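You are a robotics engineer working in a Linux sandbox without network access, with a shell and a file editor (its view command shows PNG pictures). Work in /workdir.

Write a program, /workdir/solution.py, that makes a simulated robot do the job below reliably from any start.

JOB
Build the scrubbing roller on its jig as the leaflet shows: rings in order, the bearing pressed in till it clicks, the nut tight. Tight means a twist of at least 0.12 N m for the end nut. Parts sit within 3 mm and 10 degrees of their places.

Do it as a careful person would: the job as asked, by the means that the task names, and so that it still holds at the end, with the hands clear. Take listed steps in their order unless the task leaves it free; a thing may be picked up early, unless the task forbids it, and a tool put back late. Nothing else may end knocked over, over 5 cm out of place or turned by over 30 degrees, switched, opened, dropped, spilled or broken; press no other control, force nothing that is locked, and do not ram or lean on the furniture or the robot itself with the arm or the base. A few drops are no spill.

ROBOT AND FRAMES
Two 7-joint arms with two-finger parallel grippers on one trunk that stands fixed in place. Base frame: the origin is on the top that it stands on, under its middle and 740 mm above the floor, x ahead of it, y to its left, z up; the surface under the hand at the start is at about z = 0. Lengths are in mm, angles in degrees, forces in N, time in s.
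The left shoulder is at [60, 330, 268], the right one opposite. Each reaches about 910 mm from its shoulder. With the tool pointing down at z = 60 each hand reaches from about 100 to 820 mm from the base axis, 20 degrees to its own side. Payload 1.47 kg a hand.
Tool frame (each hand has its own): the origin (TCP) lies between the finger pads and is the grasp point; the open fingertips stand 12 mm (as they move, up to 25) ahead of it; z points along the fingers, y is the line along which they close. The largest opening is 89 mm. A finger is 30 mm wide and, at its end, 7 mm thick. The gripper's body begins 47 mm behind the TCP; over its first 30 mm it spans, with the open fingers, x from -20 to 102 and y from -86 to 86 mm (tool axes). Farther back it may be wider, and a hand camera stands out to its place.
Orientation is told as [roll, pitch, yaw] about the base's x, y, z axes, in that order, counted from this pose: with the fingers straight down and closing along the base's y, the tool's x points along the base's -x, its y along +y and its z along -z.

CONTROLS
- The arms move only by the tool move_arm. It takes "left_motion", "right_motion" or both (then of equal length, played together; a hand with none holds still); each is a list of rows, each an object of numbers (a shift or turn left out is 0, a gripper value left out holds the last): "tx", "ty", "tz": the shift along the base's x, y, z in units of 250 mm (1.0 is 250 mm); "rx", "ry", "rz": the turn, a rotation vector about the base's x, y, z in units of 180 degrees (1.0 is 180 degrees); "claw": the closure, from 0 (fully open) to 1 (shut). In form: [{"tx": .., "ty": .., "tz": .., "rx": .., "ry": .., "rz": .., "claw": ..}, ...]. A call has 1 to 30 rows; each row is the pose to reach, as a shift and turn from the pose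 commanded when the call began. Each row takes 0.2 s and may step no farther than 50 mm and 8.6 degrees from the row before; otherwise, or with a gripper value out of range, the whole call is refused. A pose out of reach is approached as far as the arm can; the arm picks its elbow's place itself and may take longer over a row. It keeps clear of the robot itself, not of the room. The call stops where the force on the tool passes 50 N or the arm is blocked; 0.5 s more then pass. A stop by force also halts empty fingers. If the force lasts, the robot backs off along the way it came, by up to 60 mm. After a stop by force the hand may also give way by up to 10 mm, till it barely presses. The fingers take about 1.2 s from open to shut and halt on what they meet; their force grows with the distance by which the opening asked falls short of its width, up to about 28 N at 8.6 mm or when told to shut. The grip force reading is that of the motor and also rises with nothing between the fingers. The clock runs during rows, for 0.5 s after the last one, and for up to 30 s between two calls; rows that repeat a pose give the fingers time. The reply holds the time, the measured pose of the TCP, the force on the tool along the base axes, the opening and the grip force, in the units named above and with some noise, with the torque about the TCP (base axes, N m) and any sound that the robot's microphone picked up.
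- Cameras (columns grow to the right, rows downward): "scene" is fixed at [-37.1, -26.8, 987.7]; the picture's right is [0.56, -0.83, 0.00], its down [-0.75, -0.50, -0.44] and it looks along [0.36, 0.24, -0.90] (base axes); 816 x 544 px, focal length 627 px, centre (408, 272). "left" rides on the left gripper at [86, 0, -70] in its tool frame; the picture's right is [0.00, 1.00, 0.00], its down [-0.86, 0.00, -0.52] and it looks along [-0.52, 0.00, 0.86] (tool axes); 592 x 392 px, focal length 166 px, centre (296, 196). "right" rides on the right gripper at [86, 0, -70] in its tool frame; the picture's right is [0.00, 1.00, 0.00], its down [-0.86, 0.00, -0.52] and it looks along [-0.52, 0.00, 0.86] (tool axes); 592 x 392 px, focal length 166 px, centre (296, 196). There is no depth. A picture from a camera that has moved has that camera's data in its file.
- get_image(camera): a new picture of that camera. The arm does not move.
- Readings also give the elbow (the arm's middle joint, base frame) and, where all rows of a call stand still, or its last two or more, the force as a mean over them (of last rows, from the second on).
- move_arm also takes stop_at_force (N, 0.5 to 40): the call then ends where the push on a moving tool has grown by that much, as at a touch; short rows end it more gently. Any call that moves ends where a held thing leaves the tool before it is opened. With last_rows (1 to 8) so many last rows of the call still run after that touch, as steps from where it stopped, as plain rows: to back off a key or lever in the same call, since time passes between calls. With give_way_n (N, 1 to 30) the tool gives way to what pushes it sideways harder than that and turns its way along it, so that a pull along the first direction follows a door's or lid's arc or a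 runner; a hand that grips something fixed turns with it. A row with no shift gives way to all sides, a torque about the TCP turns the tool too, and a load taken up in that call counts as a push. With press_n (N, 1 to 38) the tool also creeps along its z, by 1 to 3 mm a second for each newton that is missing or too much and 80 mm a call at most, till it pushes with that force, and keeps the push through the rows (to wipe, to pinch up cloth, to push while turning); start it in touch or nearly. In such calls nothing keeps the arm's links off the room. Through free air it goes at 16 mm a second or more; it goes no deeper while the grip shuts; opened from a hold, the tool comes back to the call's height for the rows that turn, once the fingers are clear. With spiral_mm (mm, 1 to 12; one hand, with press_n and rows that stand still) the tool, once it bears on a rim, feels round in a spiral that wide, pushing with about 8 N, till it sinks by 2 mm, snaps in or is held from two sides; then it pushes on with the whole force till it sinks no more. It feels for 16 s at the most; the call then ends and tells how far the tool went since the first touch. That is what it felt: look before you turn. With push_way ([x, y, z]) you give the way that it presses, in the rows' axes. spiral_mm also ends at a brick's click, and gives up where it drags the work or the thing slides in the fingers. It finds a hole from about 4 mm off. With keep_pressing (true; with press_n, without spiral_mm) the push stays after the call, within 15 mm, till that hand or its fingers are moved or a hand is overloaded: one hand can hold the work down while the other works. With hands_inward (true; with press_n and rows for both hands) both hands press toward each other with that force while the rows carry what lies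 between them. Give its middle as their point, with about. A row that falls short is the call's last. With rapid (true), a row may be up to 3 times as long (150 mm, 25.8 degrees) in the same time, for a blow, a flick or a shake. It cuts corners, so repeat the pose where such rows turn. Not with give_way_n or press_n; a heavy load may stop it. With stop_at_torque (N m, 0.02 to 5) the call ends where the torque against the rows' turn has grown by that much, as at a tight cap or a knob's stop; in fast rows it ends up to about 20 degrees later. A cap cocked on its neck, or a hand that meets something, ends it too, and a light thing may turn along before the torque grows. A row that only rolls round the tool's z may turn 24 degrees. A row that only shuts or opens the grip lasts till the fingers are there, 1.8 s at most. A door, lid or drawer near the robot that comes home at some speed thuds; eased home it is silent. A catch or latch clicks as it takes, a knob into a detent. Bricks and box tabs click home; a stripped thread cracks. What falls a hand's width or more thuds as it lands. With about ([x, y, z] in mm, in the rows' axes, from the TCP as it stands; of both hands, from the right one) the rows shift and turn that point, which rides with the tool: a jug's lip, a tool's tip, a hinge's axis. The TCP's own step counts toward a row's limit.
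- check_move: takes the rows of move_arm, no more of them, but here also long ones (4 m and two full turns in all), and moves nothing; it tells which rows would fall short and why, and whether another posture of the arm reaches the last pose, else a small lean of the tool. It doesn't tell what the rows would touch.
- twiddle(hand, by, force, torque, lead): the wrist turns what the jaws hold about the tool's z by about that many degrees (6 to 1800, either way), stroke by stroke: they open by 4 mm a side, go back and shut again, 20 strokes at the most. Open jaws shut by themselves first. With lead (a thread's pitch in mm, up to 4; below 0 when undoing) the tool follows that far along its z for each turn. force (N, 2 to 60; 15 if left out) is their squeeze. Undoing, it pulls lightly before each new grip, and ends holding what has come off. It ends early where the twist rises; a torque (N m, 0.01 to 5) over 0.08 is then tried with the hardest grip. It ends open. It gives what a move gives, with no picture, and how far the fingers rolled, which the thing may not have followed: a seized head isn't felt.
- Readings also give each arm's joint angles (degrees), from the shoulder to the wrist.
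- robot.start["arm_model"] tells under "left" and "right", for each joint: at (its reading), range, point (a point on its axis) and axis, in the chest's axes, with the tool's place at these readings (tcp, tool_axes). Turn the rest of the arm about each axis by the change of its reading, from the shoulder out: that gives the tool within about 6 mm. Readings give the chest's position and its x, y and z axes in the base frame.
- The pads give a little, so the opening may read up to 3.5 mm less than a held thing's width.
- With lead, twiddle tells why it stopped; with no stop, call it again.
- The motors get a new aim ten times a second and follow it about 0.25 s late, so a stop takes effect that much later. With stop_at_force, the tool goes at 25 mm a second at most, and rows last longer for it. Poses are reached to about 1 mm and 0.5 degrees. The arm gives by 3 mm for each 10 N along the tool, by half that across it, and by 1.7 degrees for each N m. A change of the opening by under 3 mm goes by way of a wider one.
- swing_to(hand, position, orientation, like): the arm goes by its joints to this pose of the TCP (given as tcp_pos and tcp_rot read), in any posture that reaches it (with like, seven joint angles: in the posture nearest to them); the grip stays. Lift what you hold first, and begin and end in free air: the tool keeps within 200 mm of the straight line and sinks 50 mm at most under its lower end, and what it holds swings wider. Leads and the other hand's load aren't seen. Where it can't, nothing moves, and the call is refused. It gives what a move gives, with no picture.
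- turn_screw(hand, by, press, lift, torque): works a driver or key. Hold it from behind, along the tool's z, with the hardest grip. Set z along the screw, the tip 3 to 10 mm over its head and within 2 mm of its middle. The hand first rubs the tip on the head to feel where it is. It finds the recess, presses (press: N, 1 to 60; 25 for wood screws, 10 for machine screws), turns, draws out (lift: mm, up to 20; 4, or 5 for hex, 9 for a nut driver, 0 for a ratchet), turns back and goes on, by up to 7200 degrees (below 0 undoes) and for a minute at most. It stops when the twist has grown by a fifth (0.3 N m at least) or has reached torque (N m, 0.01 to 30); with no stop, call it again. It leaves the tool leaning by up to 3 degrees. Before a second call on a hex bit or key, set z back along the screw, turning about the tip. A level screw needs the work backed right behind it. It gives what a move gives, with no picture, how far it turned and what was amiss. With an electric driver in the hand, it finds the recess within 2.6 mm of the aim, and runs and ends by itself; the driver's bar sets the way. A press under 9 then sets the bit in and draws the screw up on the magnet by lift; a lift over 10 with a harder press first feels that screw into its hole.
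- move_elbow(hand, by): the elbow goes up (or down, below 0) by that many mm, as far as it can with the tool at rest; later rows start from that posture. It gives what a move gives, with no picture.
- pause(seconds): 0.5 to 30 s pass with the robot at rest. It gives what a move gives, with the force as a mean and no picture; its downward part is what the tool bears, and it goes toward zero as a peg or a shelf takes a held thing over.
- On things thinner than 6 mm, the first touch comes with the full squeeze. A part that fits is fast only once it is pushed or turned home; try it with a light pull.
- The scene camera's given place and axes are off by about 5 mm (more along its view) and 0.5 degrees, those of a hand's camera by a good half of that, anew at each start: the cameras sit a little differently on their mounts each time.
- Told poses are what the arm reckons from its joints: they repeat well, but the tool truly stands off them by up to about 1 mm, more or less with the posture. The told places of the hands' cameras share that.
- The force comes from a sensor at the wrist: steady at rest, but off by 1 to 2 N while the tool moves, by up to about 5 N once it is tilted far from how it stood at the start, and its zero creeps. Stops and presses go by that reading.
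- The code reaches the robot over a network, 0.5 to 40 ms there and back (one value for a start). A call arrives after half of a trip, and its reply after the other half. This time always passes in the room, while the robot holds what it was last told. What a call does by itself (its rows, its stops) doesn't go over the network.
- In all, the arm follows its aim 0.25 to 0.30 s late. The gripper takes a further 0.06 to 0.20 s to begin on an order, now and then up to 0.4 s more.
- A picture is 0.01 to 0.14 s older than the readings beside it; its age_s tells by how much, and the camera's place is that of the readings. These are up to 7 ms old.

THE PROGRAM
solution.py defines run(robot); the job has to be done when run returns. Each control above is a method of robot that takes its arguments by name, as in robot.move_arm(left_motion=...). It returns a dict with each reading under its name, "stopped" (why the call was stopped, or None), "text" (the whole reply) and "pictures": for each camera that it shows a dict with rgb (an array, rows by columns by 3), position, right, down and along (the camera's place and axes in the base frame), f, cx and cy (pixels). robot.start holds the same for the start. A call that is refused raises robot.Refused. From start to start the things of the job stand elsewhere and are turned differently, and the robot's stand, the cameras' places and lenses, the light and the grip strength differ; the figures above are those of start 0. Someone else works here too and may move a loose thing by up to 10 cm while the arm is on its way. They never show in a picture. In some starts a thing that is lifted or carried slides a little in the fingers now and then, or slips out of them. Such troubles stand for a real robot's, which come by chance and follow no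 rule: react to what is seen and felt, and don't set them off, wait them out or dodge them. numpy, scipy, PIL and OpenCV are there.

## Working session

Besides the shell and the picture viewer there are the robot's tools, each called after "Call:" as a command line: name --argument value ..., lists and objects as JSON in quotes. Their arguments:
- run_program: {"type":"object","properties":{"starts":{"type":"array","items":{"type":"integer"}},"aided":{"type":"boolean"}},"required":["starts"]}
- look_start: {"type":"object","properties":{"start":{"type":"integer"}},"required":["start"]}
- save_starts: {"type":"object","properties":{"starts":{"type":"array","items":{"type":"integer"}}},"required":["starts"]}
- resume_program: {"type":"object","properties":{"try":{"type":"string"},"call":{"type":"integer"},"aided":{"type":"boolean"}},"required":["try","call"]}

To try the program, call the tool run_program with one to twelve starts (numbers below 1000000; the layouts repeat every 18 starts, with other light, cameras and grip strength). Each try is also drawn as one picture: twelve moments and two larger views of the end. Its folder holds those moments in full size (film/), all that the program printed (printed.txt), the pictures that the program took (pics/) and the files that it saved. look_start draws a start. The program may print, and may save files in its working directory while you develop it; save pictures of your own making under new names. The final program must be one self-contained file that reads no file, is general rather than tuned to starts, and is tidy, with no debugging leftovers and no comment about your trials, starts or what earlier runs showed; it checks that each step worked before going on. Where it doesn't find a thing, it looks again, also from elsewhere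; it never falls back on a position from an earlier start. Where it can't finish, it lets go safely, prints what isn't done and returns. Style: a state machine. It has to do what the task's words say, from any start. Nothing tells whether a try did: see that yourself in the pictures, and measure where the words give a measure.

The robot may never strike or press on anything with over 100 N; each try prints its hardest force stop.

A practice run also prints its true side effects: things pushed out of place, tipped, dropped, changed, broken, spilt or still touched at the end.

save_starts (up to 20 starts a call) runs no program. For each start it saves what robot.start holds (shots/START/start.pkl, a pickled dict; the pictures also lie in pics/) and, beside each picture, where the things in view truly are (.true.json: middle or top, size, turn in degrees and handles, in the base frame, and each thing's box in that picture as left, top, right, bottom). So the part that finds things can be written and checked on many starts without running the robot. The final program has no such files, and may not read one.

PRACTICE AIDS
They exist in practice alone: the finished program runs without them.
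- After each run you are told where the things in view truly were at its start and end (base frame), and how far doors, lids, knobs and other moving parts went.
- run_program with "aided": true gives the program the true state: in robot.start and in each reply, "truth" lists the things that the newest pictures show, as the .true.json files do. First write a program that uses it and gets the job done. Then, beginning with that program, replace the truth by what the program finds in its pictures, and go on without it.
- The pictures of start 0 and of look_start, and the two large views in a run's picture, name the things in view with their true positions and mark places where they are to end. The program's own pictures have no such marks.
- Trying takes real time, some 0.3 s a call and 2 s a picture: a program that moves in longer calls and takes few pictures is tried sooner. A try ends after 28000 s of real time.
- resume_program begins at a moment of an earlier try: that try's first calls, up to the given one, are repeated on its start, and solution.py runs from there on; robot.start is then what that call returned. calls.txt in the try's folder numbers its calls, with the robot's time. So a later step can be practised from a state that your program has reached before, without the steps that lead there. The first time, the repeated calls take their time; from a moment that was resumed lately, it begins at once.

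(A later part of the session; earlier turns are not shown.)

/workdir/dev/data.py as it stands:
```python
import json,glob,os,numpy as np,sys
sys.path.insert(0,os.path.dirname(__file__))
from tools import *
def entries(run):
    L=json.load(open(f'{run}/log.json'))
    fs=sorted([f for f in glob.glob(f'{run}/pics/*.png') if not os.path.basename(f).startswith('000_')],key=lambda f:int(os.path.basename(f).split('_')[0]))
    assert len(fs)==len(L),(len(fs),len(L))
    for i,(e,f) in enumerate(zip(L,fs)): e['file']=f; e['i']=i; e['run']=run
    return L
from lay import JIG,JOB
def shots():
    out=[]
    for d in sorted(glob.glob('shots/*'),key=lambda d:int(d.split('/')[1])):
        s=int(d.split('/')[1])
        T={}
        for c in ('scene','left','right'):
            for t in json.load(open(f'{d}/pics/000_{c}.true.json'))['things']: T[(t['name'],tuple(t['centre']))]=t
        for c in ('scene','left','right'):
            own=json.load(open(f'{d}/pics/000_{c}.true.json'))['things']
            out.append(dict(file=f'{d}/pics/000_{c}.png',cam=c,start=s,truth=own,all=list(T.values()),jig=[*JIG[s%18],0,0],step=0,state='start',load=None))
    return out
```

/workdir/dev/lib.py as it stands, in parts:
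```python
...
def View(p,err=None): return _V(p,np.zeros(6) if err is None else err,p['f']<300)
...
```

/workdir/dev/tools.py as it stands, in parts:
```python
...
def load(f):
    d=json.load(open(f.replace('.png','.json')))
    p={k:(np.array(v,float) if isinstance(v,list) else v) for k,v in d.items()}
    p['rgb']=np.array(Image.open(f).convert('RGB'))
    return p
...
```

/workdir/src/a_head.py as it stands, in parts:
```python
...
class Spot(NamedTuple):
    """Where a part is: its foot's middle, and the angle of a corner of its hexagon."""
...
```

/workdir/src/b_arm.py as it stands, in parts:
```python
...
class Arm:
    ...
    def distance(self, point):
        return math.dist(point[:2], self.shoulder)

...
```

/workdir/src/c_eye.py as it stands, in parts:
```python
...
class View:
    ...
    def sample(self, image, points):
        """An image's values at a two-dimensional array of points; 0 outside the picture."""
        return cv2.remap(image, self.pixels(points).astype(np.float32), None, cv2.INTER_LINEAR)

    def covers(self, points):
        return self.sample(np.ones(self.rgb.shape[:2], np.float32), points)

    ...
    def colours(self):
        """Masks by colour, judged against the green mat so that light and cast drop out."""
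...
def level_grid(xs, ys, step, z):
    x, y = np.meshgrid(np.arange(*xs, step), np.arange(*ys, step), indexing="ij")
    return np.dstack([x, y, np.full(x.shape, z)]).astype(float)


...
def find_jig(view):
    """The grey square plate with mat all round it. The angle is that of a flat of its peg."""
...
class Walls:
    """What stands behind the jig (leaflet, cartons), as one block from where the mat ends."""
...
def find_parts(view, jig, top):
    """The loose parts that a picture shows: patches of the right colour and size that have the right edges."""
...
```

```bash
cd /workdir; grep -n -E "^\[|Setback|left the tool" runs/025_start51/dev.txt | cut -c1-130 | awk -F: '{printf "%s:%s | ",$1,substr($0,index($0,":")+1)} END{print ""}' | sed 's/  */ /g' | cut -c1-9000
```

```text
3:[0] survey | 11:[0] find roller core | 12:[0] search | 17:[0] choose | 18:[0] calibrate | 26:[0] find roller core | 27:[0] choose | 29:[0] calibrate | 37:[0] find roller core | 38:[0] choose | 39:[0] approach [440.0, -109.4, 0.0, 0.0] | 46:[0] close_in | 58:[0] take [442.7, -113.8, 0.0, 39.0] | 60:[0] carry | 63:[0] line_up | 65:[0] fit_core [1.7, 0.2, 0.0, 180.8, 349.0, 99.5] | 70:[0] check (real 68s) | 77:[1] find climbing ring | 78:[1] choose | 79:[1] approach [387.5, 222.0, 0.0, 0.0] | 84:[1] approach [392.5, 214.5, 0.0, 0.0] | 88:[1] close_in | 93:[1] take [394.7, 213.7, 0.0, 56.0] | 95:[1] carry | 98:[1] line_up | 100:[1] fit_ring [-0.2, 0.7, 0.0, -131.9, 350.3, 98.1] | 104:[1] check (real 94s) | 108:[2] find blue brush ring | 109:[2] choose | 110:[2] approach [280.0, -20.5, 0.0, 0.0] | 115:[2] close_in | 120:[2] take [276.0, -21.5, 0.0, 46.0] | 122:[2] set_aside | 129:[2] approach [180.0, 119.5, 0.0, 0.0] | 142:[2] close_in | 146:[2] take [181.2, 117.8, 0.0, 40.0] | 148:[2] set_aside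 | 156:[2] approach [300.0, 299.5, 0.0, 0.0] | 160:[2] close_in | 164:[2] take [299.8, 299.3, 0.0, 34.0] | 166:[2] set_aside | 173:[2] approach [300.0, 299.5, 0.0, 0.0] | 177:[2] close_in | 181:[2] take [300.0, 299.3, 0.0, 36.0] | 183:[2] set_aside | 190:[2] approach [300.0, 299.5, 0.0, 0.0] | 194:[2] close_in | 198:[2] take [299.8, 299.7, 0.0, 35.0] | 200:[2] set_aside | 207:[2] approach [300.0, 299.5, 0.0, 0.0] | 211:[2] close_in | 215:[2] take [300.0, 299.7, 0.0, 36.0] | 217:[2] set_aside | 224:[2] approach [300.0, 299.5, 0.0, 0.0] | 228:[2] close_in | 232:[2] take [300.2, 299.1, 0.0, 33.0] | 234:[2] set_aside | 237: 396 l [301.3, 296.8, 223.6] [0.0, -14.1, -67.2] F [0.2, -0.5, -0.3] gap 0.0 J3 -7 {'stop_at_force': 4.0} ['heard: thud', | 238:Setback: the blue brush ring slipped out of the hand. | 239:[2] recover | 243:[2] find blue brush ring | 244:[2] choose | 245:[2] approach [300.0, 299.5, 0.0, 0.0] | 249:[2] close_in | 253:[2] take [298.5, 299.7, 0.0, 34.0] | 255:[2] set_aside | 262:[2] approach [300.0, 299.5, 0.0, 0.0] | 266:[2] close_in | 270:[2] take [299.8, 299.7, 0.0, 32.0] | 272:[2] set_aside | 279:[2] approach [300.0, 299.5, 0.0, 0.0] | 283:[2] close_in | 287:[2] take [300.4, 299.5, 0.0, 31.0] | 289:[2] set_aside | 296:[2] approach [300.0, 299.5, 0.0, 0.0] | 300:[2] close_in | 304:[2] take [298.8, 299.7, 0.0, 34.0] | 306:[2] set_aside | 313:[2] approach [300.0, 299.5, 0.0, 0.0] | 317:[2] close_in | 321:[2] take [299.2, 299.7, 0.0, 33.0] | 323:[2] set_aside | 326: 551 l [301.7, 296.9, 68.5] [-0.1, -14.0, -67.2] F [-0.1, -0.4, -0.7] gap 0.0 J3 -4 {'stop_at_force': 4.0} ['stopped in ro | 327:Setback: the blue brush ring slipped out of the hand. | 328:[2] recover | 332:[2] find blue brush ring | 333:[2] choose | 334:[2] approach [295.0, 299.5, 0.0, 0.0] | 338:[2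] close_in | 344:[2] take [296.5, 301.2, 0.0, 33.0] | 346:[2] carry | 349:[2] line_up | 351:[2] fit_ring [1.3, 1.0, 0.0, -107.0, 350.3, 98.1] | 355:[2] check (real 363s) | 359:[3] find yellow brush ring | 360:[3] choose | 361:[3] approach [375.0, -15.5, 0.0, 0.0] | 365:[3] approach [397.5, -25.5, 0.0, 0.0] | 369:[3] close_in | 374:[3] take [397.3, -24.5, 0.0, 26.0] | 376:[3] carry | 379:[3] line_up | 381:[3] fit_ring [-0.2, 1.3, 0.0, -107.7, 350.3, 98.1] | 385:[3] check (real 387s) | 389:[4] find blue brush ring | 390:[4] choose | 391:[4] approach [175.0, 209.5, 0.0, 0.0] | 395:[4] close_in | 399:[4] take [172.8, 212.8, 0.0, 44.0] | 401:[4] set_aside | 408:[4] approach [300.0, 299.5, 0.0, 0.0] | 412:[4] close_in | 416:[4] take [300.0, 299.5, 0.0, 21.0] | 418:[4] set_aside | 425:[4] approach [300.0, 299.5, 0.0, 0.0] | 429:[4] close_in | 433:[4] take [298.8, 299.9, 0.0, 22.0] | 435:[4] set_aside | 442:[4] approach [300.0, 299.5, 0.0, 0.0] | 446:[4] close_in | 450:[4] take [299.6, 299.3, 0.0, 17.0] | 452:[4] set_aside | 459:[4] approach [300.0, 299.5, 0.0, 0.0] | 463:[4] close_in | 467:[4] take [299.4, 299.9, 0.0, 17.0] | 469:[4] set_aside | 476:[4] approach [300.0, 299.5, 0.0, 0.0] | 480:[4] close_in | 484:[4] take [299.8, 299.5, 0.0, 17.0] | 486:[4] set_aside | 493:[4] approach [300.0, 299.5, 0.0, 0.0] | 497:[4] close_in | 501:[4] take [299.6, 298.7, 0.0, 15.0] | 503:[4] set_aside | 510:[4] approach [300.0, 299.5, 0.0, 0.0] | 514:[4] close_in | 518:[4] take [299.8, 299.1, 0.0, 17.0] | 520:[4] set_aside | 527:[4] approach [300.0, 299.5, 0.0, 0.0] | 531:[4] close_in | 535:[4] take [300.2, 299.5, 0.0, 17.0] | 537:[4] set_aside | 544:[4] approach [300.0, 299.5, 0.0, 0.0] | 548:[4] close_in | 552:[4] take [299.4, 298.9, 0.0, 14.0] | 554:[4] set_aside | 561:[4] approach [300.0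, 299.5, 0.0, 0.0] | 565:[4] close_in | 569:[4] take [299.6, 299.1, 0.0, 15.0] | 571:[4] set_aside | 578:[4] approach [300.0, 299.5, 0.0, 0.0] | 582:[4] close_in | 586:[4] take [299.8, 299.7, 0.0, 16.0] | 588:[4] set_aside | 595:[4] approach [300.0, 299.5, 0.0, 0.0] | 599:[4] close_in | 603:[4] take [299.0, 299.5, 0.0, 15.0] | 605:[4] set_aside | 608: 1033 l [301.3, 297.0, 206.7] [-0.1, -13.8, -67.4] F [-0.4, 0.6, -0.7] gap 0.0 J3 12 {'stop_at_force': 4.0} ['heard: thud' | 609:Setback: the blue brush ring slipped out of the hand. | 610:[4] recover | 614:[4] find blue brush ring | 615:[4] choose | 616:[4] approach [300.0, 302.0, 0.0, 0.0] | 620:[4] close_in | 625:[4] take [297.9, 301.8, 0.0, 12.0] | 627:[4] carry | 630:[4] line_up | 632:[4] fit_ring [1.2, 1.1, 0.0, -136.6, 350.3, 98.1] | 636:[4] check (real 761s) | 640:[5] find blue brush ring | 641:[5] choose | 642:[5] approach [455.0, 334.5, 0.0, 0.0] | 646:[5] close_in | 650:[5] take [454.6, 334.1, 0.0, 16.0] | 652:[5] set_aside | 659:[5] approach [340.0, 339.5, 0.0, 0.0] | 663:[5] close_in | 668:[5] take [340.2, 338.2, 0.0, 18.0] | 670:[5] carry | 673:[5] line_up | 675:[5] fit_ring [1.4, 1.1, 0.0, -105.2, 350.3, 98.1] | 679:[5] check (real 801s) | 683:[6] find yellow brush ring | 684:[6] choose | 685:[6] approach [207.5, 434.5, 0.0, 0.0] | 689:[6] close_in | 693:[6] take [206.7, 434.7, 0.0, 13.0] | 695:[6] set_aside | 702:[6] approach [300.0, 379.5, 0.0, 0.0] | 706:[6] close_in | 711:[6] take [299.6, 378.8, 0.0, 34.0] | 713:[6] carry | 716:[6] line_up | 718:[6] fit_ring [-0.6, 1.1, 0.0, -126.9, 350.3, 98.1] | 722:[6] check (real 844s) | 726:[7] find blue brush ring | 727:[7] choose | 728:[7] approach [182.5, -238.0, 0.0, 0.0] | 733:[7] close_in | 738:[7] take [180.0, -235.5, 0.0, 15.0] | 740:[7] set_aside | 747:[7] approach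 [180.0, 119.5, 0.0, 0.0] | 758:[7] close_in | 763:[7] take [177.7, 117.8, 0.0, 22.0] | 765:[7] set_aside | 767: 1283 l [283.0, 238.4, 257.8] [-0.2, -30.1, -153.9] F [-0.7, 0.4, 0.1] gap 0.0 J3 -40 ['heard: thud', 'stopped in row 28 | 768:Setback: the blue brush ring slipped out of the hand. | 769:[7] recover | 772:[7] find blue brush ring | 773:[7] choose | 774:[7] approach [280.0, 222.0, 0.0, 0.0] | 780:[7] close_in | 785:[7] take [278.1, 224.4, 0.0, 40.0] | 787:[7] set_aside | 794:[7] approach [180.0, 119.5, 0.0, 0.0] | 798:[7] close_in | 803:[7] take [177.8, 119.7, 0.0, 26.0] | 805:[7] set_aside | 812:[7] approach [180.0, 119.5, 0.0, 0.0] | 816:[7] close_in | 820:[7] take [179.6, 119.3, 0.0, 42.0] | 822:[7] set_aside | 829:[7] approach [180.0, 119.5, 0.0, 0.0] | 836:[7] close_in | 840:[7] take [179.1, 118.7, 0.0, 58.0] | 842:[7] set_aside | 849:[7] approach [180.0, 119.5, 0.0, 0.0] | 853:[7] close_in | 857:[7] take [179.7, 119.3, 0.0, 11.0] | 859:[7] set_aside | 866:[7] approach [180.0, 119.5, 0.0, 0.0] | 870:[7] close_in | 874:[7] take [179.5, 119.3, 0.0, 24.0] | 876:[7] set_aside | 883:[7] approach [180.0, 119.5, 0.0, 0.0] | 890:[7] close_in | 894:[7] take [179.3, 119.3, 0.0, 41.0] | 896:[7] set_aside | 903:[7] approach [180.0, 119.5, 0.0, 0.0] | 907:[7] close_in | 911:[7] take [178.5, 119.1, 0.0, 0.0] | 913:[7] set_aside | 920:[7] approach [180.0, 119.5, 0.0, 0.0] | 924:[7] close_in | 928:[7] take [178.3, 119.3, 0.0, 20.0] | 930:[7] set_aside | 937:[7] approach [180.0, 119.5, 0.0, 0.0] | 941:[7] close_in | 945:[7] take [179.9, 118.7, 0.0, 36.0] | 947:[7] set_aside | 954:[7] approach [180.0, 119.5, 0.0, 0.0] | 958:[7] close_in | 962:[7] take [179.7, 119.1, 0.0, 49.0] | 964:[7] set_aside | 971:[7] approach [180.0, 119.5, 0.0, 0.0] | 975:[7] close_in | 980:[7] take [179.3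, 119.0, 0.0, 4.0] | 982:[7] set_aside | 989:[7] approach [180.0, 119.5, 0.0, 0.0] | 993:[7] close_in | 997:[7] take [179.7, 118.9, 0.0, 21.0] | 999:[7] set_aside | 1006:[7] approach [180.0, 119.5, 0.0, 0.0] | 1010:[7] close_in | 1014:[7] take [179.7, 119.1, 0.0, 36.0] | 1016:[7] set_aside | 1023:[7] approach [180.0, 119.5, 0.0, 0.0] | 1027:[7] close_in | 1031:[7] take [179.6, 119.3, 0.0, 47.0] | 1033:[7] set_aside | 1040:[7] approach [180.0, 119.5, 0.0, 0.0] | 1044:[7] close_in | 1049:[7] take [180.5, 119.5, 0.0, 2.0] | 1051:[7] set_aside | 1058:[7] approach [180.0, 119.5, 0.0, 0.0] | 1062:[7] close_in | 1066:[7] take [179.7, 118.5, 0.0, 14.0] | 1068:[7] set_aside | 
```

```bash
cd /workdir; sed -n '1,16p;110,135p;156,176p;334,346p' runs/025_start51/dev.txt | cut -c1-230; python - <<'P'
import json
L=json.load(open('/workdir/runs/025_start51/log.json'))
for i,e in enumerate(L[:40]):
    if e['step']==2 and e['state']=='approach': print(i,e['cam'],e['tcp'],e['rot'],e['target'])
P
```

```text
/workdir/runs/025_start51
{}
[0] survey   
    6 l [223.0, 614.1, 332.1] [0.0, 0.1, -141.1] F [-0.4, -0.3, 0.0] gap 88.7 J3 -35   
    8 l [172.8, 639.9, 329.7] [0.2, -0.2, -110.2] F [-0.1, -0.2, 0.1] gap 88.7 J3 -35   
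    14 r [251.8, -615.1, 325.7] [-0.2, 0.2, 141.1] F [0.0, -0.1, -0.1] gap 88.7 J3 -23   
    15 r [173.0, -639.8, 329.8] [-0.1, -0.2, 109.9] F [0.2, -0.5, 0.1] gap 88.7 J3 -25   
    pic#0 scene 
    20 l [511.2, 166.0, 299.9] [0.0, -0.2, 159.9] F [0.3, -0.1, -0.4] gap 88.7 J3 -3   
    pic#1 left 
[0] find roller core  
[0] search   
    24 l [172.7, 639.9, 330.1] [0.2, 0.2, -110.0] F [0.2, -0.4, -0.1] gap 88.7 J3 -35   
    pic#2 scene 
    28 l [511.7, 165.4, 300.4] [-0.3, -0.2, 160.0] F [0.2, -0.4, -0.4] gap 88.7 J3 -4   
    pic#3 left 
[2] approach  [280.0, -20.5, 0.0, 0.0] 
    154 l [173.6, 639.7, 330.2] [0.0, -0.1, -110.1] F [0.3, -0.3, 0.2] gap 79.5 J3 -34   
    156 r [172.4, -640.1, 329.9] [0.2, 0.0, 109.9] F [0.3, 0.1, -0.6] gap 78.3 J3 -28   
    160 r [277.1, -20.4, 258.5] [0.3, 30.3, -170.4] F [0.2, -0.3, -0.5] gap 78.3 J3 40   
    pic#22 right 
[2] close_in   
    162 r [273.2, -20.9, 258.1] [0.3, 30.2, -170.5] F [0.4, -0.1, -0.6] gap 78.3 J3 40  {'stop_at_force': 4.0} 
    170 r [272.8, -21.0, 67.9] [0.1, 29.8, -170.6] F [0.3, 0.4, -0.4] gap 78.3 J3 84  {'stop_at_force': 5} 
    pic#23 right 
    172 r [274.2, -21.8, 27.7] [0.1, 29.8, -170.6] F [0.3, -0.2, -0.7] gap 78.3 J3 106  {'stop_at_force': 5} 
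[2] take  [276.0, -21.5, 0.0, 46.0] 
    174 r [273.8, -22.1, 28.0] [0.1, 29.8, -170.4] F [0.4, 0.1, 0.8] gap 56.3 J3 105   
[2] set_aside   
    176 r [273.8, -21.9, 257.8] [0.0, 29.9, -170.3] F [0.4, -0.3, -0.5] gap 56.3 J3 39   
    177 r [177.8, 118.8, 257.7] [0.0, 29.9, -179.8] F [0.4, -0.1, -0.7] gap 56.3 J3 77   
    186 r [177.9, 119.8, 52.4] [-0.1, 30.0, -179.7] F [0.3, 0.1, -0.8] gap 56.0 J3 117  {'stop_at_force': 4.0} 
    189 r [178.1, 119.5, 28.7] [0.0, 30.0, 179.9] F [0.5, -0.1, -0.5] gap 56.0 J3 124  {'stop_at_force': 4.0} ['stopped in row 10 (right hand): the force on the tool changed by as much as was asked; the commanded pose now ']
    190 r [178.0, 119.5, 28.7] [0.0, 30.0, 179.9] F [0.7, -0.3, -0.4] gap 78.3 J3 124   
    192 r [177.6, 119.5, 257.8] [-0.2, 29.9, 179.9] F [0.8, -0.4, 0.1] gap 78.3 J3 75   
[2] approach  [180.0, 119.5, 0.0, 0.0] 
    193 r [177.5, 119.3, 258.4] [0.0, 30.0, 179.9] F [0.7, -0.1, -0.3] gap 78.3 J3 56 move_elbow {'by': 400} 
    197 r [389.8, -330.1, 330.0] [-0.2, 0.1, 179.8] F [0.3, -0.2, -0.5] gap 78.3 J3 -15   
    198 r [389.8, -329.8, 329.6] [-0.1, 0.1, 179.8] F [0.3, -0.5, -0.6] gap 78.3 J3 0 swing_to {'position': [389.8, -330.1, 330.0], 'orientation': [-0.2, 0.1, 179.8], 'like': [0, -30, 0, 130, 0, 80, 0]} 
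    check: right hand would fall short: row 7, 8, 9, 10 (row 7: the arm would meet the other arm; short by 23.0 mm and 6.0 degrees; no clear posture reaches the last pose from here; it does with the tool turned by [-3.0, 14.0, -4.
    200 r [171.5, -641.3, 330.6] [-0.3, 0.0, 109.8] F [0.1, -0.5, -0.2] gap 78.3 J3 -27   
    check: left hand would fall short: row 15 (row 15: the arm would meet the robot's body; short by 54.0 mm and 0.0 degrees; another posture of the arm reaches the last pose)
[2] approach  [300.0, 299.5, 0.0, 0.0] 
    250 l [299.1, 301.6, 257.6] [-0.1, -30.3, -82.2] F [0.3, 0.0, 0.1] gap 78.0 J3 -30   
    251 l [300.9, 296.5, 258.9] [-0.4, -14.2, -67.1] F [0.2, -0.2, 0.0] gap 78.0 J3 -12   
    pic#26 left 
[2] close_in   
    259 l [301.1, 296.9, 87.1] [-0.2, -13.8, -67.3] F [0.0, -0.3, 0.1] gap 78.0 J3 -19  {'stop_at_force': 5} 
    pic#27 left 
    262 l [300.8, 296.5, 26.0] [0.1, -14.1, -67.3] F [0.5, -0.2, -0.2] gap 78.0 J3 -31  {'stop_at_force': 5} 
[2] take  [299.8, 299.3, 0.0, 34.0] 
    264 l [300.7, 296.5, 26.1] [0.1, -14.1, -67.4] F [0.2, -0.1, -0.1] gap 56.3 J3 -31   
[2] set_aside   
    266 l [300.7, 296.7, 257.8] [0.1, -14.0, -67.2] F [0.3, 0.3, -0.9] gap 56.3 J3 -12   
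    267 l [300.9, 296.6, 258.0] [0.1, -14.1, -67.3] F [0.3, 0.0, -0.9] gap 56.3 J3 -12   
    276 l [300.4, 296.9, 50.9] [0.1, -14.0, -67.2] F [0.3, -0.2, -0.7] gap 56.3 J3 -23  {'stop_at_force': 4.0} 
    278 l [300.5, 296.9, 25.9] [0.1, -14.0, -67.2] F [0.1, -0.1, 0.7] gap 56.3 J3 -31  {'stop_at_force': 4.0} ['stopped in row 10 (left hand): the force on the tool changed by as much as was asked; the commanded pose now l']
    280 l [300.7, 296.8, 25.8] [0.1, -14.0, -67.3] F [0.4, 0.0, 0.0] gap 78.3 J3 -31   
    281 l [301.0, 297.7, 257.8] [-0.1, -14.0, -67.1] F [0.2, -0.1, -0.2] gap 78.3 J3 -11   
[2] approach  [300.0, 299.5, 0.0, 0.0] 
    282 l [301.0, 297.6, 257.8] [-0.3, -14.0, -67.1] F [0.5, -0.3, -0.1] gap 78.3 J3 -12   
    283 l [301.4, 296.5, 258.0] [-0.3, -14.0, -67.1] F [0.3, -0.4, -0.4] gap 78.3 J3 -11   
    pic#28 left 
[2] approach  [295.0, 299.5, 0.0, 0.0] 
    556 l [301.3, 296.8, 258.0] [0.2, -14.2, -67.4] F [-0.1, -0.4, -0.9] gap 78.3 J3 -2   
    557 l [294.9, 299.2, 257.5] [0.1, 0.0, -37.6] F [-0.1, -0.5, -0.3] gap 78.3 J3 15   
    pic#48 left 
[2] close_in   
    558 l [297.7, 302.2, 258.5] [0.0, 0.0, -37.6] F [0.0, -0.5, -0.5] gap 78.3 J3 14  {'stop_at_force': 4.0} 
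    566 l [296.6, 302.0, 63.0] [0.0, 0.1, -37.6] F [-0.2, -0.2, -0.3] gap 78.3 J3 23  {'stop_at_force': 5} 
    pic#49 left 
    569 l [296.5, 300.3, 23.2] [0.0, 0.1, -37.6] F [-0.2, -0.2, -0.5] gap 78.3 J3 26  {'stop_at_force': 5} 
    pic#50 left 
[2] take  [296.5, 301.2, 0.0, 33.0] 
    571 l [296.4, 300.3, 23.4] [0.0, 0.0, -37.2] F [-0.4, -0.2, -0.3] gap 56.8 J3 26   
[2] carry   
22 right [277.1, -20.4, 258.5] [0.3, 30.3, -170.4] [280.0, -20.45747001676233, 0.0, 0.0]
24 left [177.4, 120.1, 257.6] [0.3, -30.1, -15.4] [180.0, 119.54252998323767, 0.0, 0.0]
26 left [300.9, 296.5, 258.9] [-0.4, -14.2, -67.1] [300.0, 299.54252998323767, 0.0, 0.0]
28 left [301.4, 296.5, 258.0] [-0.3, -14.0, -67.1] [300.0, 299.54252998323767, 0.0, 0.0]
30 left [301.2, 296.8, 257.6] [-0.2, -13.9, -67.3] [300.0, 299.54252998323767, 0.0, 0.0]
32 left [300.5, 296.4, 258.5] [0.0, -14.2, -67.2] [300.0, 299.54252998323767, 0.0, 0.0]
34 left [301.0, 296.4, 257.4] [-0.1, -13.9, -67.2] [300.0, 299.54252998323767, 0.0, 0.0]
37 left [301.4, 296.9, 257.4] [0.0, -14.1, -67.2] [300.0, 299.54252998323767, 0.0, 0.0]
39 left [300.8, 297.0, 258.0] [0.0, -14.1, -67.2] [300.0, 299.54252998323767, 0.0, 0.0]
```

```bash
cd /workdir; cat dev/lib.py; cat dev/why.py; ls runs/025_start51/pics | head -8
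```

```text
import sys,os
sys.path.insert(0,'/workdir/dev')
from data import *
src=''.join(open('/workdir/src/'+f).read() for f in ('a_head.py','b_arm.py','c_eye.py'))
exec(compile(src,'src','exec'),globals())
KINDS={k.name:k for k in (CORE,WHITE,BLUE,YELLOW,DISC,BEARING,NUT)}
np.set_printoptions(precision=2,suppress=True,linewidth=170)
_V=View
def View(p,err=None): return _V(p,np.zeros(6) if err is None else err,p['f']<300)
def calib(L,side):
    E=[e for e in L if e['state']=='calibrate' and e['cam']==side]
    if not E: return None,None
    j=E[-1]['jig']; return fit_camera([View(load(e['file'])) for e in E],Spot(None,j[0],j[1],0,j[3]))
import sys; sys.path.insert(0,'dev')
from lib import *
ims=[]
for run in sys.argv[1:]:
    L=entries(run); cal={s:calib(L,s)[0] for s in ('left','right')}
    for e,n in zip(L,L[1:]):
        if n['state']=='recover' and e['state']!='recover':
            p=load(e['file']); v=View(p,cal.get(e['cam'])); kind,seat=STEPS[e['step']]; jig=Spot(None,*e['jig'])
            tg=e['target']; g,S=part_scores(v,jig,seat); near=np.linalg.norm(g[...,:2]-tg[:2],axis=2)<30
            sc=S[kind]*near; xy=g[np.unravel_index(sc.argmax(),sc.shape)][:2] if sc.max()>0 else np.array(tg[:2])
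            _,m=best_place(v,outline(v,Spot(kind,*xy)),np.array([*xy,0]),7)
            T=[t['centre'] for t in e['truth'] or [] if t['name']==kind.name]
            print(run[5:],e['i'],e['state'],kind.name,np.round(tg[:2]),'score %.2f match %.2f'%(sc.max(),m),{k.name[:9]:round(float((S[k]*near).max()),2) for k in S if k is not kind and (S[k]*near).max()>0.4},T,e['rot'])
            im=top(p,[*tg[:2],8],90,0.9); cv2.putText(im,f"{run[-2:]} #{e['i']}",(1,12),0,0.45,(255,0,255)); ims.append(im)
tile(ims,7,'v/m.png')
000_left.json
000_left.png
000_right.json
000_right.png
000_scene.json
000_scene.png
007_scene.json
007_scene.png
```

```bash
cd /workdir; cat dev/data.py | head -50; cat > /tmp/w.py <<'P'
import sys; sys.path.insert(0,'dev')
from lib import *
L=entries('runs/025_start51')
p=load(L[0]['file']); v=View(p)
print(find_jig(v))
jig=Spot(None,350,100,0,0)
W=Walls(v,jig)
for x in (180,250,300,350,420,480,520): print(x,[int(W.distance(np.array([[x,y,0.]]))[0]) for y in range(-300,501,100)])
im=np.hstack([p['rgb'],np.dstack([v.colours['mat'],v.colours['grey'],v.colours['dark']])*255]).astype(np.uint8)
cv2.imwrite('v/m.png',im[...,::-1])
print(find_parts(v,jig,14))
P
python /tmp/w.py
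```

```text
import json,glob,os,numpy as np,sys
sys.path.insert(0,os.path.dirname(__file__))
from tools import *
def entries(run):
    L=json.load(open(f'{run}/log.json'))
    fs=sorted([f for f in glob.glob(f'{run}/pics/*.png') if not os.path.basename(f).startswith('000_')],key=lambda f:int(os.path.basename(f).split('_')[0]))
    assert len(fs)==len(L),(len(fs),len(L))
    for i,(e,f) in enumerate(zip(L,fs)): e['file']=f; e['i']=i; e['run']=run
    return L
from lay import JIG,JOB
def shots():
    out=[]
    for d in sorted(glob.glob('shots/*'),key=lambda d:int(d.split('/')[1])):
        s=int(d.split('/')[1])
        T={}
        for c in ('scene','left','right'):
            for t in json.load(open(f'{d}/pics/000_{c}.true.json'))['things']: T[(t['name'],tuple(t['centre']))]=t
        for c in ('scene','left','right'):
            own=json.load(open(f'{d}/pics/000_{c}.true.json'))['things']
            out.append(dict(file=f'{d}/pics/000_{c}.png',cam=c,start=s,truth=own,all=list(T.values()),jig=[*JIG[s%18],0,0],step=0,state='start',load=None))
    return out
None
180 [-114, -60, -33, -41, 24, 122, 208, 191, 104]
250 [-150, -130, -103, -111, -45, 52, 138, 121, 34]
300 [-150, -150, -150, -150, -95, 2, 88, 71, -15]
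350 [-150, -150, -150, -150, -145, -47, 38, 21, -65]
420 [-150, -150, -150, -150, -150, -117, -32, -48, -135]
480 [-150, -150, -150, -150, -150, -112, -12, -28, -128]
520 [-150, -150, -150, -150, -150, -116, -31, -42, -134]
[]
```

View /workdir/v/m.png

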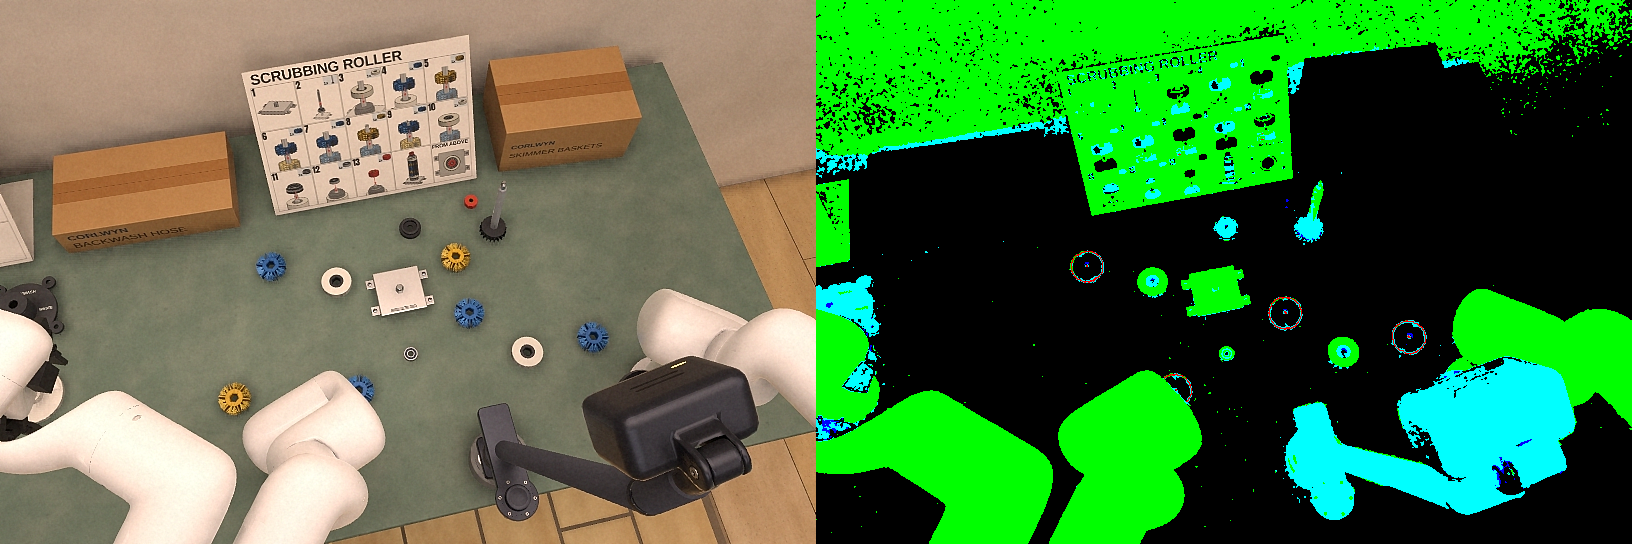

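Call:
save_starts --starts '[300,301,302,303,304,305,306,307,308,309,310,311,312,313,314,315,316,317,318,319]'

```text
shots/300: start.pkl, pics/000_scene.true.json, pics/000_right.true.json, pics/000_left.true.json
shots/301: start.pkl, pics/000_scene.true.json, pics/000_right.true.json, pics/000_left.true.json
shots/302: start.pkl, pics/000_scene.true.json, pics/000_right.true.json, pics/000_left.true.json
shots/303: start.pkl, pics/000_scene.true.json, pics/000_right.true.json, pics/000_left.true.json
shots/304: start.pkl, pics/000_scene.true.json, pics/000_right.true.json, pics/000_left.true.json
shots/305: start.pkl, pics/000_scene.true.json, pics/000_right.true.json, pics/000_left.true.json
shots/306: start.pkl, pics/000_scene.true.json, pics/000_right.true.json, pics/000_left.true.json
shots/307: start.pkl, pics/000_scene.true.json, pics/000_right.true.json, pics/000_left.true.json
shots/308: start.pkl, pics/000_scene.true.json, pics/000_right.true.json, pics/000_left.true.json
shots/309: start.pkl, pics/000_scene.true.json, pics/000_right.true.json, pics/000_left.true.json
shots/310: start.pkl, pics/000_scene.true.json, pics/000_right.true.json, pics/000_left.true.json
shots/311: start.pkl, pics/000_scene.true.json, pics/000_right.true.json, pics/000_left.true.json
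shots/312: start.pkl, pics/000_scene.true.json, pics/000_right.true.json, pics/000_left.true.json
shots/313: start.pkl, pics/000_scene.true.json, pics/000_right.true.json, pics/000_left.true.json
shots/314: start.pkl, pics/000_scene.true.json, pics/000_right.true.json, pics/000_left.true.json
shots/315: start.pkl, pics/000_scene.true.json, pics/000_right.true.json, pics/000_left.true.json
shots/316: start.pkl, pics/000_scene.true.json, pics/000_right.true.json, pics/000_left.true.json
shots/317: start.pkl, pics/000_scene.true.json, pics/000_right.true.json, pics/000_left.true.json
shots/318: start.pkl, pics/000_scene.true.json, pics/000_right.true.json, pics/000_left.true.json
shots/319: start.pkl, pics/000_scene.true.json, pics/000_right.true.json, pics/000_left.true.json
```

Call:
save_starts --starts '[320,321,322,323,324,325,326,327,328,329,330,331,332,333,334,335,336,337,338,339]'

```text
shots/320: start.pkl, pics/000_scene.true.json, pics/000_right.true.json, pics/000_left.true.json
shots/321: start.pkl, pics/000_scene.true.json, pics/000_right.true.json, pics/000_left.true.json
shots/322: start.pkl, pics/000_scene.true.json, pics/000_right.true.json, pics/000_left.true.json
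shots/323: start.pkl, pics/000_scene.true.json, pics/000_right.true.json, pics/000_left.true.json
shots/324: start.pkl, pics/000_scene.true.json, pics/000_right.true.json, pics/000_left.true.json
shots/325: start.pkl, pics/000_scene.true.json, pics/000_right.true.json, pics/000_left.true.json
shots/326: start.pkl, pics/000_scene.true.json, pics/000_right.true.json, pics/000_left.true.json
shots/327: start.pkl, pics/000_scene.true.json, pics/000_right.true.json, pics/000_left.true.json
shots/328: start.pkl, pics/000_scene.true.json, pics/000_right.true.json, pics/000_left.true.json
shots/329: start.pkl, pics/000_scene.true.json, pics/000_right.true.json, pics/000_left.true.json
shots/330: start.pkl, pics/000_scene.true.json, pics/000_right.true.json, pics/000_left.true.json
shots/331: start.pkl, pics/000_scene.true.json, pics/000_right.true.json, pics/000_left.true.json
shots/332: start.pkl, pics/000_scene.true.json, pics/000_right.true.json, pics/000_left.true.json
shots/333: start.pkl, pics/000_scene.true.json, pics/000_right.true.json, pics/000_left.true.json
shots/334: start.pkl, pics/000_scene.true.json, pics/000_right.true.json, pics/000_left.true.json
shots/335: start.pkl, pics/000_scene.true.json, pics/000_right.true.json, pics/000_left.true.json
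shots/336: start.pkl, pics/000_scene.true.json, pics/000_right.true.json, pics/000_left.true.json
shots/337: start.pkl, pics/000_scene.true.json, pics/000_right.true.json, pics/000_left.true.json
shots/338: start.pkl, pics/000_scene.true.json, pics/000_right.true.json, pics/000_left.true.json
shots/339: start.pkl, pics/000_scene.true.json, pics/000_right.true.json, pics/000_left.true.json
```

Call:
save_starts --starts '[340,341,342,343,344,345,346,347,348,349,350,351,352,353,354,355,356,357,358,359]'

```text
shots/340: start.pkl, pics/000_scene.true.json, pics/000_right.true.json, pics/000_left.true.json
shots/341: start.pkl, pics/000_scene.true.json, pics/000_right.true.json, pics/000_left.true.json
shots/342: start.pkl, pics/000_scene.true.json, pics/000_right.true.json, pics/000_left.true.json
shots/343: start.pkl, pics/000_scene.true.json, pics/000_right.true.json, pics/000_left.true.json
shots/344: start.pkl, pics/000_scene.true.json, pics/000_right.true.json, pics/000_left.true.json
shots/345: start.pkl, pics/000_scene.true.json, pics/000_right.true.json, pics/000_left.true.json
shots/346: start.pkl, pics/000_scene.true.json, pics/000_right.true.json, pics/000_left.true.json
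shots/347: start.pkl, pics/000_scene.true.json, pics/000_right.true.json, pics/000_left.true.json
shots/348: start.pkl, pics/000_scene.true.json, pics/000_right.true.json, pics/000_left.true.json
shots/349: start.pkl, pics/000_scene.true.json, pics/000_right.true.json, pics/000_left.true.json
shots/350: start.pkl, pics/000_scene.true.json, pics/000_right.true.json, pics/000_left.true.json
shots/351: start.pkl, pics/000_scene.true.json, pics/000_right.true.json, pics/000_left.true.json
shots/352: start.pkl, pics/000_scene.true.json, pics/000_right.true.json, pics/000_left.true.json
shots/353: start.pkl, pics/000_scene.true.json, pics/000_right.true.json, pics/000_left.true.json
shots/354: start.pkl, pics/000_scene.true.json, pics/000_right.true.json, pics/000_left.true.json
shots/355: start.pkl, pics/000_scene.true.json, pics/000_right.true.json, pics/000_left.true.json
shots/356: start.pkl, pics/000_scene.true.json, pics/000_right.true.json, pics/000_left.true.json
shots/357: start.pkl, pics/000_scene.true.json, pics/000_right.true.json, pics/000_left.true.json
shots/358: start.pkl, pics/000_scene.true.json, pics/000_right.true.json, pics/000_left.true.json
shots/359: start.pkl, pics/000_scene.true.json, pics/000_right.true.json, pics/000_left.true.json
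```

Call:
save_starts --starts '[360,361,362,363,364,365,366,367,368,369,370,371,372,373,374,375,376,377,378,51]'

```text
shots/360: start.pkl, pics/000_scene.true.json, pics/000_right.true.json, pics/000_left.true.json
shots/361: start.pkl, pics/000_scene.true.json, pics/000_right.true.json, pics/000_left.true.json
shots/362: start.pkl, pics/000_scene.true.json, pics/000_right.true.json, pics/000_left.true.json
shots/363: start.pkl, pics/000_scene.true.json, pics/000_right.true.json, pics/000_left.true.json
shots/364: start.pkl, pics/000_scene.true.json, pics/000_right.true.json, pics/000_left.true.json
shots/365: start.pkl, pics/000_scene.true.json, pics/000_right.true.json, pics/000_left.true.json
shots/366: start.pkl, pics/000_scene.true.json, pics/000_right.true.json, pics/000_left.true.json
shots/367: start.pkl, pics/000_scene.true.json, pics/000_right.true.json, pics/000_left.true.json
shots/368: start.pkl, pics/000_scene.true.json, pics/000_right.true.json, pics/000_left.true.json
shots/369: start.pkl, pics/000_scene.true.json, pics/000_right.true.json, pics/000_left.true.json
shots/370: start.pkl, pics/000_scene.true.json, pics/000_right.true.json, pics/000_left.true.json
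shots/371: start.pkl, pics/000_scene.true.json, pics/000_right.true.json, pics/000_left.true.json
shots/372: start.pkl, pics/000_scene.true.json, pics/000_right.true.json, pics/000_left.true.json
shots/373: start.pkl, pics/000_scene.true.json, pics/000_right.true.json, pics/000_left.true.json
shots/374: start.pkl, pics/000_scene.true.json, pics/000_right.true.json, pics/000_left.true.json
shots/375: start.pkl, pics/000_scene.true.json, pics/000_right.true.json, pics/000_left.true.json
shots/376: start.pkl, pics/000_scene.true.json, pics/000_right.true.json, pics/000_left.true.json
shots/377: start.pkl, pics/000_scene.true.json, pics/000_right.true.json, pics/000_left.true.json
shots/378: start.pkl, pics/000_scene.true.json, pics/000_right.true.json, pics/000_left.true.json
shots/51: start.pkl, pics/000_scene.true.json, pics/000_right.true.json, pics/000_left.true.json
```

```bash
cd /workdir; cat > /tmp/cast.py <<'P'
import sys; sys.path.insert(0,'dev')
from lib import *
from multiprocessing import Pool
def f(e):
    v=View(load(e['file']))
    logs=np.log(v.smooth+3); tint=np.dstack([logs[...,0]-logs[...,1],logs[...,2]-logs[...,1],logs[...,1]])
    grid=level_grid((80,520),(-700,700),8,0)
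    table=v.sample(tint,grid).reshape(-1,3)
    green=table[(table[:,0]<-0.05)&(table[:,1]<0.03)]; old=np.median(green,axis=0) if len(green) else np.zeros(3)
    t=table[v.covers(grid).ravel()>0.99]
    H,xe,ye=np.histogram2d(t[:,0],t[:,1],bins=60,range=[[-0.7,0.5],[-0.7,0.5]])
    H=ndimage.gaussian_filter(H,1.0)
    c=(xe[:-1]+xe[1:])/2
    pk=[(H[i,j],c[i],c[j]) for i,j in zip(*np.nonzero((H==ndimage.maximum_filter(H,5))&(H>0.1*H.max())))]
    pk.sort(reverse=True)
    out=[]
    for h,a,b in pk[:3]:
        m=np.hypot(t[:,0]-a,t[:,1]-b)<0.06; out.append((m.mean(),*np.median(t[m],axis=0)))
    return e['start'],e['cam'],old,out,len(t)
if __name__=='__main__':
    R=Pool(8).map(f,shots())
    import pickle; pickle.dump(R,open('/tmp/cast.pkl','wb'))
    for cam in ('scene','left','right'):
        A=np.array([r[3][0][1:] for r in R if r[1]==cam]); print(cam,len(A),A.min(0),np.median(A,0),A.max(0))
    for s,cam,old,out,n in R:
        if np.abs(old-out[0][1:]).max()>0.06: print(s,cam,old,n,[np.array(o) for o in out])
P
python /tmp/cast.py | cut -c1-200 | head -70; nproc
```

```text
scene 116 [-0.24 -0.2   4.37] [-0.14 -0.12  4.61] [-0.01 -0.06  4.93]
left 116 [-0.2  -0.19  4.47] [-0.14 -0.12  4.86] [-0.04 -0.06  5.12]
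right 116 [-0.21 -0.19  4.61] [-0.14 -0.13  4.82] [-0.03 -0.04  5.16]
51 scene [-0.07 -0.07  4.42] 9557 [array([ 0.64, -0.01, -0.2 ,  4.57]), array([ 0.27,  0.13, -0.09,  5.22])]
2
```

```bash
cd /workdir; cat > /tmp/cast2.py <<'P'
import sys; sys.path.insert(0,'dev')
from lib import *
from multiprocessing import Pool
def f(e):
    v=View(load(e['file']))
    logs=np.log(v.smooth+3); tint=np.dstack([logs[...,0]-logs[...,1],logs[...,2]-logs[...,1],logs[...,1]])
    grid=level_grid((80,520),(-700,700),8,0)
    table=v.sample(tint,grid).reshape(-1,3)
    green=table[(table[:,0]<-0.05)&(table[:,1]<0.03)]; old=np.median(green,axis=0) if len(green) else np.zeros(3)
    t=table[v.covers(grid).ravel()>0.99]
    t=t[t[:,1]<0.1]
    if len(t)<5: return e['file'],e['state'],old,old*0,0,0
    m=np.median(t[t[:,0]<=np.percentile(t[:,0],35)],axis=0)
    for _ in range(2):
        k=np.linalg.norm(t[:,:2]-m[:2],axis=1)<0.06
        m=np.median(t[k],axis=0)
    return e['file'],e['state'],old,m,k.mean(),len(t)
if __name__=='__main__':
    E=shots()
    for r in sorted(glob.glob('runs/025_*')+glob.glob('runs/022_*')): E+=entries(r)
    R=Pool(2).map(f,E,20)
    print(len(R)); A=np.array([r[3] for r in R]); print(A.min(0),A.max(0),np.percentile([r[4] for r in R],[0,1,5,50]),min(r[5] for r in R))
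    n=0
    for fl,st,old,m,share,N in R:
        if np.abs(old-m)[:2].max()>0.03 or abs(old[2]-m[2])>0.1 or share<0.2: print(fl,st,old,m,round(share,2),N)
P
python /tmp/cast2.py | cut -c1-200 | head -50
```

```text
2443
[-0.35 -0.22  4.37] [0.05 0.03 5.16] [0.24 0.29 0.36 0.77] 660
shots/51/pics/000_scene.png start [-0.07 -0.07  4.42] [-0.01 -0.2   4.57] 0.65 9391
runs/022_start37/pics/026_left.png calibrate [-0.07 -0.11  4.54] [-0.18 -0.13  4.55] 0.29 6403
runs/022_start37/pics/136_left.png close_in [-0.13 -0.11  4.53] [-0.17 -0.13  4.57] 0.42 4176
runs/022_start37/pics/139_left.png close_in [-0.13 -0.11  4.57] [-0.17 -0.13  4.61] 0.43 2357
runs/022_start38/pics/027_left.png calibrate [-0.09 -0.04  4.93] [-0.19 -0.08  4.93] 0.32 6354
runs/022_start38/pics/037_right.png calibrate [-0.12 -0.06  5.01] [-0.2  -0.08  5.02] 0.42 5052
runs/022_start38/pics/044_right.png calibrate [-0.09 -0.05  4.88] [-0.2  -0.08  4.87] 0.36 6447
runs/022_start38/pics/108_left.png close_in [-0.14 -0.07  4.85] [-0.19 -0.08  4.91] 0.46 3358
runs/022_start38/pics/322_left.png close_in [-0.09 -0.06  4.88] [-0.18 -0.07  4.98] 0.37 5177
runs/022_start38/pics/325_left.png close_in [-0.13 -0.06  4.8 ] [-0.18 -0.07  4.89] 0.48 2867
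runs/022_start41/pics/029_left.png calibrate [-0.11 -0.06  4.85] [-0.22 -0.09  4.9 ] 0.34 6026
runs/022_start41/pics/159_left.png close_in [-0.16 -0.07  4.93] [-0.22 -0.09  4.9 ] 0.47 3455
runs/022_start41/pics/342_left.png close_in [-0.13 -0.09  4.85] [-0.22 -0.1   4.82] 0.35 6479
runs/022_start41/pics/345_left.png close_in [-0.08 -0.09  4.83] [-0.22 -0.1   4.77] 0.36 4600
runs/022_start42/pics/036_right.png calibrate [-0.05  0.01  4.87] [ 0.04 -0.22  4.94] 0.8 5096
runs/022_start42/pics/039_right.png calibrate [-0.07  0.02  4.81] [ 0.04 -0.22  5.02] 0.47 4298
runs/022_start42/pics/043_right.png calibrate [-0.14 -0.1   4.95] [ 0.04 -0.22  4.96] 0.6 7817
runs/022_start42/pics/046_right.png calibrate [-0.08  0.01  4.85] [ 0.04 -0.22  4.96] 0.28 6848
runs/022_start42/pics/050_right.png calibrate [-0.07  0.01  4.64] [ 0.04 -0.22  5.02] 0.9 5661
runs/022_start42/pics/053_right.png calibrate [-0.06  0.02  4.53] [ 0.04 -0.22  4.97] 0.72 2888
runs/022_start42/pics/059_right.png approach [-0.26 -0.06  4.87] [ 0.05 -0.22  4.9 ] 0.61 7187
runs/022_start42/pics/061_right.png close_in [-0.23 -0.07  4.91] [ 0.05 -0.22  4.91] 0.59 7053
runs/022_start42/pics/065_right.png close_in [-0.16 -0.08  4.99] [ 0.05 -0.22  4.94] 0.58 7049
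runs/022_start42/pics/068_right.png close_in [-0.17 -0.08  4.95] [ 0.05 -0.22  4.9 ] 0.63 6970
runs/022_start42/pics/071_right.png close_in [-0.17 -0.08  5.05] [ 0.05 -0.21  5.  ] 0.67 6857
runs/022_start42/pics/076_right.png line_up [0. 0. 0.] [ 0.05 -0.21  5.  ] 0.39 7308
runs/022_start44/pics/135_left.png close_in [-0.15 -0.08  4.76] [-0.16 -0.08  4.93] 0.34 4491
runs/022_start44/pics/225_left.png close_in [-0.15 -0.08  4.76] [-0.16 -0.08  4.89] 0.32 4473
runs/022_start46/pics/026_left.png calibrate [-0.07 -0.07  4.69] [-0.16 -0.1   4.67] 0.32 6237
runs/022_start46/pics/272_left.png close_in [-0.13 -0.1   4.68] [-0.16 -0.11  4.77] 0.4 5569
runs/022_start46/pics/274_left.png close_in [-0.14 -0.1   4.72] [-0.16 -0.1   4.83] 0.43 3672
runs/022_start48/pics/028_left.png calibrate [-0.07 -0.09  5.04] [-0.15 -0.12  5.03] 0.32 6437
runs/022_start48/pics/126_left.png close_in [-0.12 -0.09  5.01] [-0.15 -0.11  5.01] 0.37 2586
runs/022_start49/pics/243_right.png close_in [-0.11 -0.12  4.69] [-0.15 -0.12  4.75] 0.32 3586
runs/022_start50/pics/039_right.png calibrate [-0.13 -0.08  4.86] [-0.21 -0.1   4.83] 0.44 5286
runs/022_start50/pics/046_right.png calibrate [-0.12 -0.09  4.79] [-0.2  -0.1   4.79] 0.45 5968
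runs/022_start50/pics/094_right.png close_in [-0.15 -0.09  4.83] [-0.2  -0.11  4.8 ] 0.47 5016
runs/022_start50/pics/097_right.png close_in [-0.1  -0.06  4.64] [-0.2  -0.11  4.66] 0.37 4242
runs/022_start50/pics/171_right.png close_in [-0.14 -0.08  4.75] [-0.2  -0.11  4.77] 0.47 5049
runs/022_start50/pics/174_right.png close_in [-0.17 -0.09  4.76] [-0.2  -0.11  4.79] 0.5 3190
runs/022_start50/pics/194_right.png close_in [-0.14 -0.08  4.84] [-0.2  -0.1   4.78] 0.44 4840
runs/022_start50/pics/197_right.png close_in [-0.07 -0.06  4.87] [-0.2 -0.1  4.8] 0.33 4018
runs/025_start43/pics/151_left.png close_in [-0.11 -0.1   4.85] [-0.15 -0.12  4.89] 0.33 3856
runs/025_start46/pics/026_left.png calibrate [-0.07 -0.06  4.69] [-0.16 -0.1   4.67] 0.32 6319
runs/025_start46/pics/267_left.png close_in [-0.11 -0.09  4.72] [-0.16 -0.1   4.81] 0.39 5779
runs/025_start47/pics/067_right.png close_in [-0.1  -0.12  4.72] [-0.15 -0.14  4.75] 0.36 4049
runs/025_start48/pics/028_left.png calibrate [-0.1  -0.1   5.03] [-0.15 -0.12  5.03] 0.31 6487
runs/025_start48/pics/270_left.png close_in [-0.12 -0.1   4.97] [-0.15 -0.11  5.05] 0.37 3735
```

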